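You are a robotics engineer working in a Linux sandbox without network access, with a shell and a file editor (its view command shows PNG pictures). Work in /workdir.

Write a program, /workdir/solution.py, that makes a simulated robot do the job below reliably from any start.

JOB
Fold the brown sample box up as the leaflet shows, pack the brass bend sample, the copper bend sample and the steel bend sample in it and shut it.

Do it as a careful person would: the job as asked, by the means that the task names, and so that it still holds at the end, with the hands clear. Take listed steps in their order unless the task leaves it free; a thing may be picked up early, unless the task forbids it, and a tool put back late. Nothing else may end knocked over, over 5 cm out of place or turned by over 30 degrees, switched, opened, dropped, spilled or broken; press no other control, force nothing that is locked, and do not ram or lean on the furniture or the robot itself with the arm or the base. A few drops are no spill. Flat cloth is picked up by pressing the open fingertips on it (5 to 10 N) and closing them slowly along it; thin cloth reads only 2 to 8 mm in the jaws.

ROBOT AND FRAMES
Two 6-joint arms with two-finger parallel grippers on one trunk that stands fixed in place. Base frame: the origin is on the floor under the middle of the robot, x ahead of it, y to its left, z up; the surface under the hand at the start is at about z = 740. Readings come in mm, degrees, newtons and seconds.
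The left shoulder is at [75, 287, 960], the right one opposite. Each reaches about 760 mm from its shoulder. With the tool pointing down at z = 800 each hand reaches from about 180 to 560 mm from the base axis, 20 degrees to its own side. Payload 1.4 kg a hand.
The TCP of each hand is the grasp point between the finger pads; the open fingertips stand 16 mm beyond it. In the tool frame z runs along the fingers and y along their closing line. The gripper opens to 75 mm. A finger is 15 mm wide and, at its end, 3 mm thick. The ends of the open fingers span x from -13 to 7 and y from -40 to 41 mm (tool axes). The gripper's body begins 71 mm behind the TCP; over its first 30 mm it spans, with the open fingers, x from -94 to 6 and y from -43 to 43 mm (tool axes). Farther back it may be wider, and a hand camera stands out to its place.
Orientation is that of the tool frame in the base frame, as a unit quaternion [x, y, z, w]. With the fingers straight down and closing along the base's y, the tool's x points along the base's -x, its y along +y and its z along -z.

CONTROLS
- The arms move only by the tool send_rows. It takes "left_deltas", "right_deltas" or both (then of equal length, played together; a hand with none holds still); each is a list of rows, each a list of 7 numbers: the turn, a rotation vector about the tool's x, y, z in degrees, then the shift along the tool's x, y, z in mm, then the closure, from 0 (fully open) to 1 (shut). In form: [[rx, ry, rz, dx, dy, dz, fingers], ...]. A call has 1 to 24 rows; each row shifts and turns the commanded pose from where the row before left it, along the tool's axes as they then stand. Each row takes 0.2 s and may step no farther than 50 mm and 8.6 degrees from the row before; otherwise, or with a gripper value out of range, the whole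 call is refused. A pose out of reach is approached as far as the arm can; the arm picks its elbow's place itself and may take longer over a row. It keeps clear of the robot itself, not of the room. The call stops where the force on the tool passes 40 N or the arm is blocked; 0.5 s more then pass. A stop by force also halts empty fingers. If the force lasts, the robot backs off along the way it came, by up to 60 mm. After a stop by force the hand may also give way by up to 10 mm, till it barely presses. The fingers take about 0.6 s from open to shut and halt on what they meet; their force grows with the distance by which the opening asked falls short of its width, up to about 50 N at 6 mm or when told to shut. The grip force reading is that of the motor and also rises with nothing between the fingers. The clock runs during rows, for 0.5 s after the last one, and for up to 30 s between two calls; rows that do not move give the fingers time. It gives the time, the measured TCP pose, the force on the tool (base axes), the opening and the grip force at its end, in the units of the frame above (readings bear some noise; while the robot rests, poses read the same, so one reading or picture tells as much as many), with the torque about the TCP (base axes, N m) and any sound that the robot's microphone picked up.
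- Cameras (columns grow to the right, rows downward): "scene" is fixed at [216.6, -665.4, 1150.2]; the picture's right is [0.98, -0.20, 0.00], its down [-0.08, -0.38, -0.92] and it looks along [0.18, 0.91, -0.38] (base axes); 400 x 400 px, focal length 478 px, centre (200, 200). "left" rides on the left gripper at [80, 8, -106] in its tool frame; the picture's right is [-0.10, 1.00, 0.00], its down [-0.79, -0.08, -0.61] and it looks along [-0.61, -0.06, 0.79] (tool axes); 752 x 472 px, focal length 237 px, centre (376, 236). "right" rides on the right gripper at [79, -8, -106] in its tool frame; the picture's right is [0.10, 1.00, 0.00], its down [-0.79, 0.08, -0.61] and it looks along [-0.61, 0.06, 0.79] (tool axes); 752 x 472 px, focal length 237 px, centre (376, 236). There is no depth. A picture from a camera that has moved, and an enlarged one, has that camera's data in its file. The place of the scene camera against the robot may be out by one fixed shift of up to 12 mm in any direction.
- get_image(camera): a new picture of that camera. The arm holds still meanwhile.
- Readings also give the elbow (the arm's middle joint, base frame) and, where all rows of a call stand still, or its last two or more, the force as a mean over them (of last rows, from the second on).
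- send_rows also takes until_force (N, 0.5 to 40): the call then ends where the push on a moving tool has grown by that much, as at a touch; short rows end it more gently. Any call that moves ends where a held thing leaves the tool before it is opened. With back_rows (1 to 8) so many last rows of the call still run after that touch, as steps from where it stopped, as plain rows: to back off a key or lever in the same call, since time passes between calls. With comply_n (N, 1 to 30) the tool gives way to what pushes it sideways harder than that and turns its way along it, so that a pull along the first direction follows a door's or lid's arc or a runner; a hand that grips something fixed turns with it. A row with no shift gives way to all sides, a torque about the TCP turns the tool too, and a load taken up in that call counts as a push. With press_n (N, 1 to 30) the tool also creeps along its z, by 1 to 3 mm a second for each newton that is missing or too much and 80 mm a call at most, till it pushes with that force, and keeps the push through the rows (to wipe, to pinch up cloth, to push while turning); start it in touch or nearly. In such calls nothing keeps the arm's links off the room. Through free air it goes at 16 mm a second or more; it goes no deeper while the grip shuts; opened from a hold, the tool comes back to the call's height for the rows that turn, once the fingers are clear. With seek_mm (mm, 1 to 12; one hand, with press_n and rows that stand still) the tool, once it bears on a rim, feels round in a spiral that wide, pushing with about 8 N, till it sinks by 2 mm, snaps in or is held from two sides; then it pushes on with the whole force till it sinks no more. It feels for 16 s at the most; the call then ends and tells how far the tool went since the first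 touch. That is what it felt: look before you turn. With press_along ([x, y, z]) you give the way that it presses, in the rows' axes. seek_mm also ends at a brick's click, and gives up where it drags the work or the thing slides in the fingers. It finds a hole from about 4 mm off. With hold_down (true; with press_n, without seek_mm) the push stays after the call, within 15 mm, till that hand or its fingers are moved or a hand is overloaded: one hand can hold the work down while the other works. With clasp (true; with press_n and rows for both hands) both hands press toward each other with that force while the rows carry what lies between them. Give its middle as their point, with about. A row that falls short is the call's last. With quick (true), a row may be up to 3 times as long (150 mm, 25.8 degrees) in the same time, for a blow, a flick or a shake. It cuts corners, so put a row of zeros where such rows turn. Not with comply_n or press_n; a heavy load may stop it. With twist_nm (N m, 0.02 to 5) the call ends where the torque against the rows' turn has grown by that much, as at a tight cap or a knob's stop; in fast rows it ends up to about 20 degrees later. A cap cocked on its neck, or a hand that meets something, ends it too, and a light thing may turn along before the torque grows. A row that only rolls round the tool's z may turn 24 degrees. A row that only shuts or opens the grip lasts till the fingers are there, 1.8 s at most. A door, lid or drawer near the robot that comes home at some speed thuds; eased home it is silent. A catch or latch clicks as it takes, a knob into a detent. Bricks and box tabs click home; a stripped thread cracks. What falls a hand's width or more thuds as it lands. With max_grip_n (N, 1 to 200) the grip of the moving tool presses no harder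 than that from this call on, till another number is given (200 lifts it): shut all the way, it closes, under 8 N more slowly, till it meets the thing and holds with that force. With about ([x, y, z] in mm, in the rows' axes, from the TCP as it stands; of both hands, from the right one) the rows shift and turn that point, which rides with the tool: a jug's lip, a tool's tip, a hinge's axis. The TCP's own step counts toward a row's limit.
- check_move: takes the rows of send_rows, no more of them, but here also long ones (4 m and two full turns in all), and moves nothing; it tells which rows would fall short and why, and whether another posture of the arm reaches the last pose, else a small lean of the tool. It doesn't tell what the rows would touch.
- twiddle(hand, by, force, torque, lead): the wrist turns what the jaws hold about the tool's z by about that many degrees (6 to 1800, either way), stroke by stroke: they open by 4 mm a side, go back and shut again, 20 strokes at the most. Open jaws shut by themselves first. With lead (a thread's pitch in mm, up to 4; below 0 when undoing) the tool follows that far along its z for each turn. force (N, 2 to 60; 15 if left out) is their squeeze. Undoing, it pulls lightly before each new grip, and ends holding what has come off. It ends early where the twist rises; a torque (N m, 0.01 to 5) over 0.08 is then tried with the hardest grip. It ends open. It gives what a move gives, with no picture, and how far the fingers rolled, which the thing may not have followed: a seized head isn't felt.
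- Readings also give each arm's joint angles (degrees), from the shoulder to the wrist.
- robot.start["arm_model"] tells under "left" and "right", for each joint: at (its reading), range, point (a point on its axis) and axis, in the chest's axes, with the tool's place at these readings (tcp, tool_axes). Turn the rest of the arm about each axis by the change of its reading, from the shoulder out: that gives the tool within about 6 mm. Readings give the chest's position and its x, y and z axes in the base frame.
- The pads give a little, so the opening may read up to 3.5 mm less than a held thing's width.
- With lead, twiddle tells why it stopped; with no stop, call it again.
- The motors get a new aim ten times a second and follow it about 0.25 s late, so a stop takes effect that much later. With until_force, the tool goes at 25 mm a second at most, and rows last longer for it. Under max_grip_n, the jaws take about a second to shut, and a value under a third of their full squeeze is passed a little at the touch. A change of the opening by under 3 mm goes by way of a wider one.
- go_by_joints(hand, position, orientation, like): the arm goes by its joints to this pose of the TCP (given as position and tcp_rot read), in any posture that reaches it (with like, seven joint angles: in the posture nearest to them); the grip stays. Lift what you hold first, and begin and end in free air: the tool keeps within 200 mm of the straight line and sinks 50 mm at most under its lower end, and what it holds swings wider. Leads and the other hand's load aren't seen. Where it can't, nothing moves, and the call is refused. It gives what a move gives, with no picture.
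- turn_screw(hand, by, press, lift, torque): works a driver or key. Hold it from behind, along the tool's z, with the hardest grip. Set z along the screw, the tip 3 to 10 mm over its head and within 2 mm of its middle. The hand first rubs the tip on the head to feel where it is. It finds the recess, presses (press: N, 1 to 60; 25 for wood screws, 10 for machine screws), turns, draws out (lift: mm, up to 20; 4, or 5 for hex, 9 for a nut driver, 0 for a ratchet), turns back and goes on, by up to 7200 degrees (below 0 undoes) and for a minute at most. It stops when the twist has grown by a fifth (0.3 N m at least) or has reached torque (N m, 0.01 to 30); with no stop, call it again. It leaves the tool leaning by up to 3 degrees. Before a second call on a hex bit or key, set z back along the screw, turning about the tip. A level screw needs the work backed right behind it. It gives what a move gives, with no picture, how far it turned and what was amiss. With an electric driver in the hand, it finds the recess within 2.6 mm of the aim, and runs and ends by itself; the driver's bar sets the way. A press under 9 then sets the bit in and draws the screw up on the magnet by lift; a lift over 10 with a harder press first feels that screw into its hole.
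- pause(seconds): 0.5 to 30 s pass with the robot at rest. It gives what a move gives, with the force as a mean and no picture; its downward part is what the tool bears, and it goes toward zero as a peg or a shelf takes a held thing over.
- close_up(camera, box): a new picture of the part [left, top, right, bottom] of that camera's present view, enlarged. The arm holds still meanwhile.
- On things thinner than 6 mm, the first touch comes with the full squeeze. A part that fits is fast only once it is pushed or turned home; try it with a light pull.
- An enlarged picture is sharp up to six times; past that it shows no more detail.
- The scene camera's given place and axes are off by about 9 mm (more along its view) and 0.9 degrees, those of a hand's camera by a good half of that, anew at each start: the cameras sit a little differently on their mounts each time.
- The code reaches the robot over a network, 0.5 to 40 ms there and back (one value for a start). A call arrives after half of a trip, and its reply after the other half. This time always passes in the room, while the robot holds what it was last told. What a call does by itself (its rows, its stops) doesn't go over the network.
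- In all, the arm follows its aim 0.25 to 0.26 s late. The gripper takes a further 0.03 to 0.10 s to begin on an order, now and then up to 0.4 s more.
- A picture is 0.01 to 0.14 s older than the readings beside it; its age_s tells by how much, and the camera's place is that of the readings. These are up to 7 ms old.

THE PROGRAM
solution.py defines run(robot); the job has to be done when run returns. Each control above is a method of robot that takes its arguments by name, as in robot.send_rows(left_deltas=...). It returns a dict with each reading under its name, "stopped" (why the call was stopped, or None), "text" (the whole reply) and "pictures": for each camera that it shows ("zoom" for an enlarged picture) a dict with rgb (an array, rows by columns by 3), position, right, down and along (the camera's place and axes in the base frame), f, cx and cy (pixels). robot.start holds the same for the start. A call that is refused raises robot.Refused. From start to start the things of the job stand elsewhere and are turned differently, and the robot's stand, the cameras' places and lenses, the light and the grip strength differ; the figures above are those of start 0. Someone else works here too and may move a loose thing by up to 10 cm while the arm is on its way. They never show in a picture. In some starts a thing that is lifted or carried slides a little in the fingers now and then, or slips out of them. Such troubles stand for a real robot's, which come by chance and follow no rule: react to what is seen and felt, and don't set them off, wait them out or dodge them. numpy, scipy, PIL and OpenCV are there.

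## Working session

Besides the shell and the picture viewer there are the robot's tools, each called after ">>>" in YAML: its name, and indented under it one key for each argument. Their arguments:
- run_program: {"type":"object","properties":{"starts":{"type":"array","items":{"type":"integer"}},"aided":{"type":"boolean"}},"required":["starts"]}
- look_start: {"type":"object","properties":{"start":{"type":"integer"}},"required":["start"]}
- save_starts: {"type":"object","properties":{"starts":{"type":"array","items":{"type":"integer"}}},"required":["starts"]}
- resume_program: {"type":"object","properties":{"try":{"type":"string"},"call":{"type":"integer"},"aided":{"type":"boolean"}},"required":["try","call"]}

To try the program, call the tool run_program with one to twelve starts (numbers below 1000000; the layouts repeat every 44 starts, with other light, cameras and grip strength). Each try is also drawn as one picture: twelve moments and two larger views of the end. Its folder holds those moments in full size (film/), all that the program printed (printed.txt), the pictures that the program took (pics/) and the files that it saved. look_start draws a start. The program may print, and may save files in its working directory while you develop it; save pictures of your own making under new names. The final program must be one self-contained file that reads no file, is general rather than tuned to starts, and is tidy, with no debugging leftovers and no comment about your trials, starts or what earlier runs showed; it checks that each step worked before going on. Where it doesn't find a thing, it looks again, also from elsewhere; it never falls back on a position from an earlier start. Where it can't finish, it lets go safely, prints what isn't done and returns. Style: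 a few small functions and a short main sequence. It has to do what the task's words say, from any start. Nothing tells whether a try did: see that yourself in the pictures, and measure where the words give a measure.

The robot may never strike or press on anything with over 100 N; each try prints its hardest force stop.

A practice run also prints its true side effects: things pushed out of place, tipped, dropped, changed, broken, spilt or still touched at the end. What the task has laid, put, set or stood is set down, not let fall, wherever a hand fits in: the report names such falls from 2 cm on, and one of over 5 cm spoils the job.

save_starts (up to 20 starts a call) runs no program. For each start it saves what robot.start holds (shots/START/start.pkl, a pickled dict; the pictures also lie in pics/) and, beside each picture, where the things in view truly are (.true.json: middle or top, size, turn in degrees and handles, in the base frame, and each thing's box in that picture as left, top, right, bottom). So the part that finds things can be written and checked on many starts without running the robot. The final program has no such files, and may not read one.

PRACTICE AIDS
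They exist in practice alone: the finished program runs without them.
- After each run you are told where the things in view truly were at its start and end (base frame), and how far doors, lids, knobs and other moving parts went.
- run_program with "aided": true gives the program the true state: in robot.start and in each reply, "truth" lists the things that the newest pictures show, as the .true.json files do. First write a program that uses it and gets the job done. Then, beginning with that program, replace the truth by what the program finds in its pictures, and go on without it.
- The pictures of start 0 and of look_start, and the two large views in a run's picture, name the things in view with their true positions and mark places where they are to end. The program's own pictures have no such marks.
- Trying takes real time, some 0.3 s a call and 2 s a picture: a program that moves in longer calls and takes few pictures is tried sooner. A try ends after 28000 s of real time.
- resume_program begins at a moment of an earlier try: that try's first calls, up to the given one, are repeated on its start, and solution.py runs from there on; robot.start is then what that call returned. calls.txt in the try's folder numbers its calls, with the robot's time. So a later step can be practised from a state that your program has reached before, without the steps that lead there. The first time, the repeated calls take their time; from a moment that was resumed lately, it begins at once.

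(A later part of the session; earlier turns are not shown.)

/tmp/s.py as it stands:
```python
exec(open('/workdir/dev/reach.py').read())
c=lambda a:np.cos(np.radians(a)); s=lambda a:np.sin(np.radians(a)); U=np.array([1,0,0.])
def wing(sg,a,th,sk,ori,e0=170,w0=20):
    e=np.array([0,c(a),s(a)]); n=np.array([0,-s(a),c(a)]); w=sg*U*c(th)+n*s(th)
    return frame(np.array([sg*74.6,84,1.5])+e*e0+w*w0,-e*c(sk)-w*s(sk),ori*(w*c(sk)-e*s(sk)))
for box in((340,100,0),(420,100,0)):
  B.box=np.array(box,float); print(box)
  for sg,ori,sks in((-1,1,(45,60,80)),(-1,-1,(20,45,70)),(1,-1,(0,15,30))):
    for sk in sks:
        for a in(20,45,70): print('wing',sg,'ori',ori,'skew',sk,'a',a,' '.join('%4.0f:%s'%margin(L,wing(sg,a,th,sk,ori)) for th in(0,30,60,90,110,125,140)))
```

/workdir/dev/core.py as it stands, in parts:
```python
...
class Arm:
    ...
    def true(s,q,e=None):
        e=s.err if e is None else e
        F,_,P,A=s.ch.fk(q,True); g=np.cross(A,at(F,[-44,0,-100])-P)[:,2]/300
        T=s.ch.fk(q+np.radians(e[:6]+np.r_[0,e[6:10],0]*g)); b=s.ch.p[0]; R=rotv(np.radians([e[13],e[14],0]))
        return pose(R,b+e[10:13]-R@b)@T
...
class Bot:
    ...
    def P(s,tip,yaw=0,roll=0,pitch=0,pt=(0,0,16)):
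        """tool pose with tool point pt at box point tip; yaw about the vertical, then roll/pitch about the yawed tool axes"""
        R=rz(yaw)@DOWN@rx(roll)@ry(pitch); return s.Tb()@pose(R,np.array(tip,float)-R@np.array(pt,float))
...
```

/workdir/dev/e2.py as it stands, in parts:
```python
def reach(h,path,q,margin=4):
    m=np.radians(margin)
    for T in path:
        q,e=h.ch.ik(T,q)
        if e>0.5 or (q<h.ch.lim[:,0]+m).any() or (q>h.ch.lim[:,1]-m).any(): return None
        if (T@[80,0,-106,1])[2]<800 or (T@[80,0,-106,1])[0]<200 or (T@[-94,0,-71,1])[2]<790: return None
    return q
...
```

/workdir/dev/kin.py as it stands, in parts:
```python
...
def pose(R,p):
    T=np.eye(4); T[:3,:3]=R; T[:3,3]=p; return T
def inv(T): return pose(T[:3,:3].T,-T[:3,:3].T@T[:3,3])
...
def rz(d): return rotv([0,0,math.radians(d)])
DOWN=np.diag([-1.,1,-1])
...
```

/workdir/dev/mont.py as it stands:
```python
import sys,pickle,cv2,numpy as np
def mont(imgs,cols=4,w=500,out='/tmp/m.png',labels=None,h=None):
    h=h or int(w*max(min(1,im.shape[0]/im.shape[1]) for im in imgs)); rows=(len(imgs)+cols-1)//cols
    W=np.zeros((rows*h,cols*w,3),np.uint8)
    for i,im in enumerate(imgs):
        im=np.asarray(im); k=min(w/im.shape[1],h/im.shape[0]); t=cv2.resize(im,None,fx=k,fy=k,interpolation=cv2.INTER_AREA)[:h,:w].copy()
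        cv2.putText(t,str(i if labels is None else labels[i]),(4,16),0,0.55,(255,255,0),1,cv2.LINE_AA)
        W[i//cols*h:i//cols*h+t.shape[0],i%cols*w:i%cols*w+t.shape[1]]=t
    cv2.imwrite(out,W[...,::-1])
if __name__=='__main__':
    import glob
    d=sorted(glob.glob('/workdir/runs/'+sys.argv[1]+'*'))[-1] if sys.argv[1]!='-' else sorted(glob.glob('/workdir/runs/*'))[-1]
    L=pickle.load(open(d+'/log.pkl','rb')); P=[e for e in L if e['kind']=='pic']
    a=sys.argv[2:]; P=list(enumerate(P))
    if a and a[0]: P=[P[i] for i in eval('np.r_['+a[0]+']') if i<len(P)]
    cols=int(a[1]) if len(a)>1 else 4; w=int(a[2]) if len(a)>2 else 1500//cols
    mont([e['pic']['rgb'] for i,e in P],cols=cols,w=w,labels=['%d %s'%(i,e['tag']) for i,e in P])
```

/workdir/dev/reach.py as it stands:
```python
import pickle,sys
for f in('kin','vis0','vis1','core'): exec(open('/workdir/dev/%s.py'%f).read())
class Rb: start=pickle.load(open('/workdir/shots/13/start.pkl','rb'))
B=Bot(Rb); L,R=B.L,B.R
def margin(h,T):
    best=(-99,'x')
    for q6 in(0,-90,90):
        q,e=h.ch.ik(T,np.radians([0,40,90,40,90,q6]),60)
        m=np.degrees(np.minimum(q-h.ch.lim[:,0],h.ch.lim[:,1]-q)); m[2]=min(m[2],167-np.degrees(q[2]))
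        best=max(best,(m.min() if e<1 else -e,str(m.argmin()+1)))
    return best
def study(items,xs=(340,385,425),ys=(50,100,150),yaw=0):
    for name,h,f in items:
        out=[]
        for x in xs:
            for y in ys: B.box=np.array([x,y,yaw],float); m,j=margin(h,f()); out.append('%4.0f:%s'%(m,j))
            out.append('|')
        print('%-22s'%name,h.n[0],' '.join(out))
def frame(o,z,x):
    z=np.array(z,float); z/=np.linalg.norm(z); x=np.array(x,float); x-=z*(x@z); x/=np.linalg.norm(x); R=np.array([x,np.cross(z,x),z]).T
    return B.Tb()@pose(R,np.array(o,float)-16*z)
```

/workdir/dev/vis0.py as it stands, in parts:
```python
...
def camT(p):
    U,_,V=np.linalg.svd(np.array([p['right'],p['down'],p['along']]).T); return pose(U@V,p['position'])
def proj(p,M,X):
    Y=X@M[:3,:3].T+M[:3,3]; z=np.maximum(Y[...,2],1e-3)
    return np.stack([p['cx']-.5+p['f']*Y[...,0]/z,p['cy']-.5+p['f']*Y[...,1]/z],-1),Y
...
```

```bash
cd /workdir
cat > /tmp/r1.py <<'E'
exec(open('/workdir/dev/reach.py').read())
it=[]
FL=dict(near=((-79,10),-90,1,51.4),far=((79,10),-90,-1,51.4),nwing=((-74.6,228),-90,1,43.4),fwing=((74.6,228),-90,-1,43.4),tuck=((0,293),0,-1,42))
for k,(o,yaw,si,Lw) in FL.items():
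    inw=rz(yaw)@[0,si,0]
    for a,g,roll in((10,75,-2),(35,75,30),(35,30,30),(35,30,40)):
        it.append(('%s a%d g%d r%d'%(k,a,g,roll),L,lambda o=o,inw=inw,a=a,g=g,roll=roll,yaw=yaw,si=si:B.P(np.r_[o,3]+inw*a,yaw,si*roll,0,(0,si*g/2,16))))
study(it,ys=(20,60,100))
E
python3 /tmp/r1.py; python3 dev/top.py 0 1 2 3 4 5 6 7 8 9 10 11 12 13 14 15 16 17 18 19; cat dev/top.py
```

```text
near a10 g75 r-2       l   55:3   45:3   36:3 |   54:4   52:3   43:3 |   51:4   55:4   51:3 |
near a35 g75 r30       l   19:4   23:4   26:4 |   10:4   15:4   18:4 |  -13:4    6:4   10:4 |
near a35 g30 r30       l   17:4   21:4   24:4 |    6:4   12:4   16:4 |  -46:4    1:4    7:4 |
near a35 g30 r40       l    2:4    7:4   11:4 |  -79:4  -31:4    1:4 |  -75:4  -99:x  -99:x |
far a10 g75 r-2        l   26:4   32:4   37:4 |   -6:4   20:4   28:4 |  -39:3  -20:4    9:4 |
far a35 g75 r30        l   64:3   54:3   46:3 |   67:5   63:3   55:3 |   66:6   62:6   58:6 |
far a35 g30 r30        l   60:3   50:3   42:3 |   66:5   59:3   51:3 |   67:2   64:6   59:6 |
far a35 g30 r40        l   53:3   43:3   35:3 |   58:5   51:3   42:3 |   60:5   59:3   50:3 |
nwing a10 g75 r-2      l   14:3   10:3    8:3 |   23:3   20:3   18:3 |   32:3   29:3   28:3 |
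nwing a35 g75 r30      l   30:4   31:4   31:6 |   24:4   25:4   25:4 |   17:4   18:4   18:4 |
nwing a35 g30 r30      l   30:4   30:4   30:6 |   22:4   23:4   24:4 |   15:4   16:4   16:4 |
nwing a35 g30 r40      l   17:4   18:4   18:4 |    9:4   10:4   10:4 |   -5:4    0:4    1:4 |
fwing a10 g75 r-2      l   42:6   36:6   30:6 |   40:4   35:6   30:6 |   31:4   33:4   30:6 |
fwing a35 g75 r30      l   25:3   22:3   20:3 |   35:3   33:3   31:6 |   42:6   36:6   30:6 |
fwing a35 g30 r30      l   20:3   17:3   15:3 |   30:3   28:3   26:3 |   40:3   36:6   30:6 |
fwing a35 g30 r40      l   12:3    8:3    6:3 |   21:3   18:3   17:3 |   31:3   28:3   27:3 |
tuck a10 g75 r-2       l   47:3   49:3   53:3 |   53:4   52:4   50:4 |   47:4   46:4   44:4 |
tuck a35 g75 r30       l   51:4   48:3   46:3 |   45:4   50:4   55:4 |   40:4   45:4   49:4 |
tuck a35 g30 r30       l   50:4   49:3   46:3 |   45:4   50:4   55:4 |   39:4   44:4   49:4 |
tuck a35 g30 r40       l   43:4   50:5   49:5 |   38:4   45:4   48:5 |   32:4   39:4   46:4 |
import sys,pickle,json,numpy as np,cv2
exec(open('/workdir/dev/kin.py').read()); exec(open('/workdir/dev/vis0.py').read()); exec(open('/workdir/dev/mont.py').read().split("if __name__")[0])
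def top(p,x0=50,x1=800,y0=-450,y1=550,k=2.,z=741):
    X,Y=np.meshgrid(np.arange(x1,x0,-k),np.arange(y1,y0,-k),indexing='ij'); x,c=proj(p,inv(camT(p)),np.stack([X,Y,X*0+z],-1))
    x=x.astype(np.float32); x[c[...,2]<10]=-9
    return cv2.remap(p['rgb'],x[...,0],x[...,1],cv2.INTER_LINEAR)
if __name__=='__main__':
    I=[];S=[int(a) for a in sys.argv[1:]]
    for s in S:
        st=pickle.load(open(f'/workdir/shots/{s}/start.pkl','rb')); o=None
        for c in('left','right','scene'):
            t=top(st['pictures'][c]); bad=t.max(2)<45
            if o is None: o=t
            else: m=(o.max(2)<45)&~bad; o[m]=t[m]
        for x in range(100,800,100): cv2.line(o,(0,(800-x)//2),(8,(800-x)//2),(255,255,0))
        for y in range(-400,501,100): cv2.line(o,((550-y)//2,375),((550-y)//2,367 if y else 355),(255,255,0))
        I.append(o)
    mont(I,cols=min(4,len(S)),w=400 if len(S)>3 else 500,labels=S)
```

View /tmp/m.png

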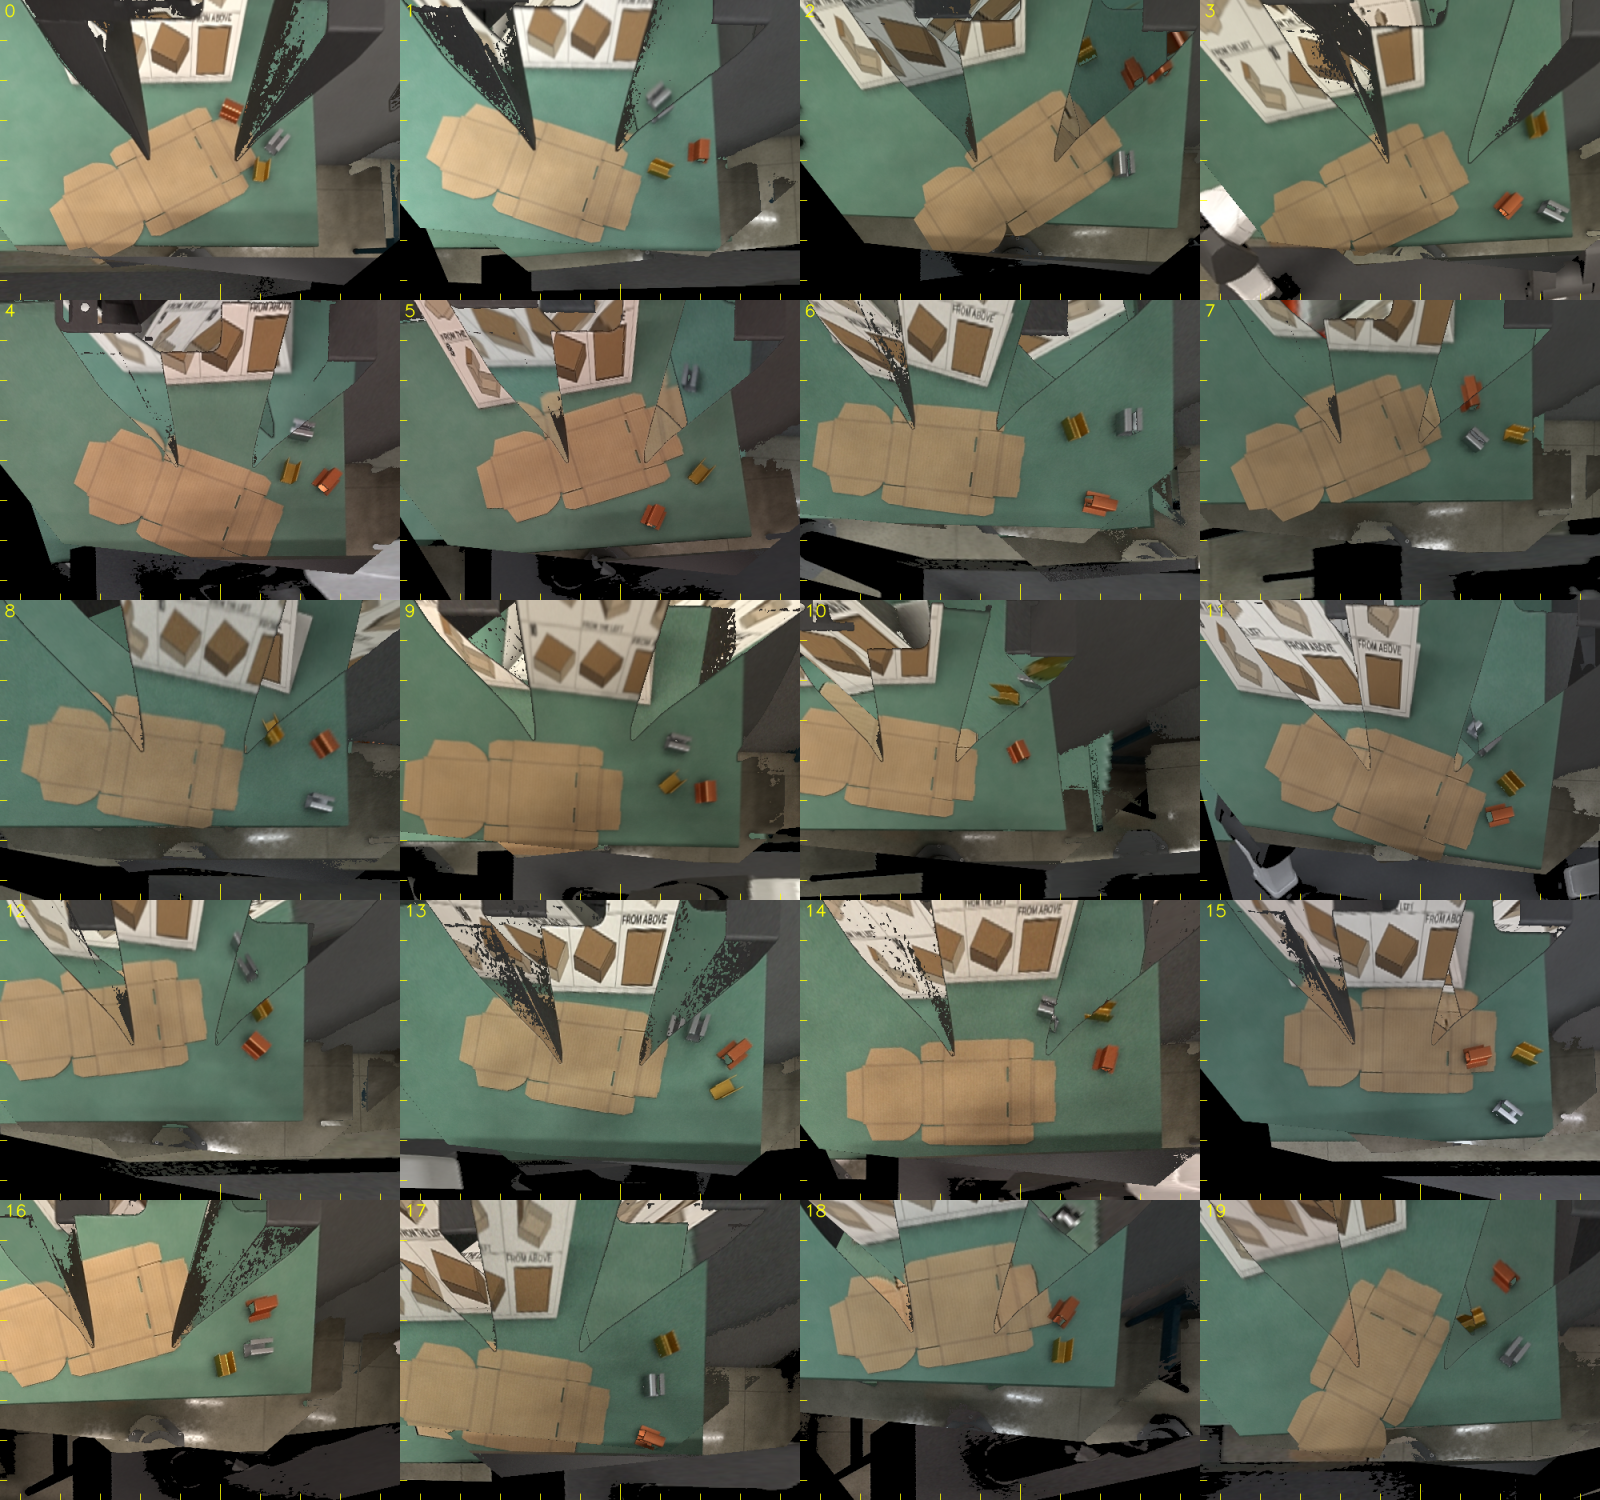

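```bash
cd /workdir; cat > /tmp/c1.py <<'E'
import pickle,json,numpy as np,cv2
exec(open('/workdir/dev/kin.py').read()); exec(open('/workdir/dev/vis0.py').read())
np.set_printoptions(precision=2,suppress=True,linewidth=200)
for s in range(20):
    st=pickle.load(open(f'shots/{s}/start.pkl','rb')); th={t['name']:t for c in('scene','left','right') for t in json.load(open(f'shots/{s}/pics/000_{c}.true.json'))['things']}
    b=th['brown sample box']; out='%2d %s %d z%s '%(s,b['centre'][:2],b['yaw'],b['foot_top_z'][0])
    for c in('left','right','scene'):
        p=st['pictures'][c]; Tb=pose(rz(b['yaw']),[*b['centre'][:2],740]); M=inv(camT(p))@Tb
        X=np.array([[u,v,3] for u in range(-60,61,10) for v in range(-120,60,10)],float); x,_=proj(p,M,X); x=x.round().astype(int); H,W=p['rgb'].shape[:2]; ok=(x[:,0]>=0)&(x[:,0]<W)&(x[:,1]>=0)&(x[:,1]<H)
        t=np.median(p['rgb'][x[ok,1],x[ok,0]],0); f=p['rgb'].reshape(-1,3).astype(float); g=np.median(f[(f[:,1]>1.15*f[:,0])&(f[:,1]>60)],0)
        out+='| %3d %.2f %.2f  g %3d %.2f %.2f '%(t[1],t[0]/t[1],t[2]/t[1],g[1],g[0]/g[1],g[2]/g[1])
    print(out, round(st['pictures']['left']['f']),round(st['pictures']['right']['f']))
E
python3 /tmp/c1.py
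```

```text
 0 [385.0, 96.0] 28 z740.0 | 161 1.21 0.73  g 158 0.77 0.85 | 155 1.19 0.74  g 129 0.76 0.86 | 141 1.19 0.73  g 117 0.75 0.84  237 237
 1 [368.0, 141.0] -18 z740.0 | 157 1.17 0.76  g 158 0.75 0.88 | 149 1.17 0.73  g 125 0.75 0.86 | 146 1.18 0.73  g 148 0.75 0.84  237 237
 2 [380.0, -23.0] 35 z740.0 | 131 1.21 0.72  g 123 0.76 0.83 |  99 1.16 0.75  g  84 0.71 0.87 | 109 1.13 0.75  g 100 0.69 0.87  237 237
 3 [336.0, 87.0] 22 z740.0 | 129 1.20 0.71  g 114 0.75 0.82 | 137 1.19 0.71  g 121 0.75 0.82 |  73 1.07 0.90  g 116 0.79 0.83  237 237
 4 [285.0, 48.0] -21 z740.0 | 114 1.32 0.75  g 119 0.83 0.87 | 122 1.21 0.78  g 117 0.78 0.90 |  99 1.22 0.78  g 116 0.75 0.89  237 237
 5 [444.0, 33.0] 13 z740.0 | 118 1.32 0.75  g 107 0.84 0.86 | 129 1.18 0.78  g 103 0.75 0.91 | 125 1.22 0.77  g 122 0.75 0.89  237 237
 6 [404.0, 216.0] -6 z740.0 | 130 1.18 0.74  g 108 0.75 0.86 | 128 1.20 0.74  g 103 0.75 0.85 | 139 1.17 0.75  g 130 0.74 0.86  237 237
 7 [449.0, 138.0] 22 z740.0 | 106 1.20 0.74  g 102 0.74 0.86 | 111 1.18 0.74  g 101 0.73 0.85 | 122 1.16 0.75  g 110 0.74 0.86  237 237
 8 [378.0, 143.0] -9 z740.0 | 120 1.18 0.75  g 111 0.72 0.87 | 123 1.20 0.76  g 105 0.76 0.89 | 115 1.17 0.73  g 107 0.73 0.85  237 237
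 9 [310.0, 189.0] -2 z740.0 | 114 1.23 0.69  g 110 0.78 0.81 | 136 1.26 0.70  g 115 0.82 0.81 | 158 1.21 0.72  g 162 0.77 0.82  237 237
10 [415.0, 276.0] -7 z740.0 | 131 1.22 0.73  g 122 0.76 0.84 | 146 1.18 0.73  g 113 0.76 0.84 | 139 1.15 0.74  g 130 0.73 0.85  237 237
11 [323.0, 50.0] -12 z740.0 | 111 1.21 0.76  g  98 0.76 0.89 | 127 1.18 0.78  g 107 0.74 0.90 |  97 1.17 0.78  g  89 0.73 0.91  237 237
12 [489.0, 232.0] 7 z740.0 | 129 1.21 0.73  g 121 0.77 0.86 | 126 1.20 0.72  g 105 0.76 0.84 | 142 1.18 0.73  g 137 0.75 0.84  237 237
13 [410.0, 108.0] -9 z740.0 | 138 1.17 0.73  g 117 0.75 0.85 | 116 1.22 0.72  g  95 0.77 0.84 | 125 1.18 0.73  g 104 0.74 0.85  237 237
14 [314.0, 127.0] -2 z740.0 | 131 1.24 0.72  g 121 0.79 0.83 | 139 1.22 0.73  g 114 0.79 0.84 | 136 1.29 0.72  g 129 0.81 0.82  237 237
15 [447.0, 9.0] -4 z740.0 | 109 1.18 0.78  g 101 0.72 0.91 | 106 1.24 0.77  g  94 0.77 0.89 | 119 1.18 0.78  g 107 0.74 0.91  237 237
16 [503.0, 272.0] 12 z740.0 | 163 1.25 0.70  g 144 0.81 0.82 | 140 1.24 0.71  g 113 0.80 0.82 | 131 1.27 0.72  g 122 0.81 0.83  237 237
17 [286.0, 229.0] -9 z740.0 | 115 1.19 0.72  g 106 0.75 0.85 | 123 1.24 0.71  g 103 0.79 0.83 | 123 1.23 0.73  g 135 0.77 0.84  237 237
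18 [521.0, 148.0] 11 z740.0 | 127 1.16 0.76  g 119 0.72 0.89 | 137 1.19 0.75  g 109 0.75 0.87 | 141 1.25 0.74  g 129 0.80 0.84  237 237
19 [422.0, 109.0] 60 z740.0 | 119 1.18 0.76  g 111 0.73 0.87 | 113 1.25 0.75  g  95 0.79 0.88 | 115 1.21 0.77  g  96 0.75 0.90  237 237
```

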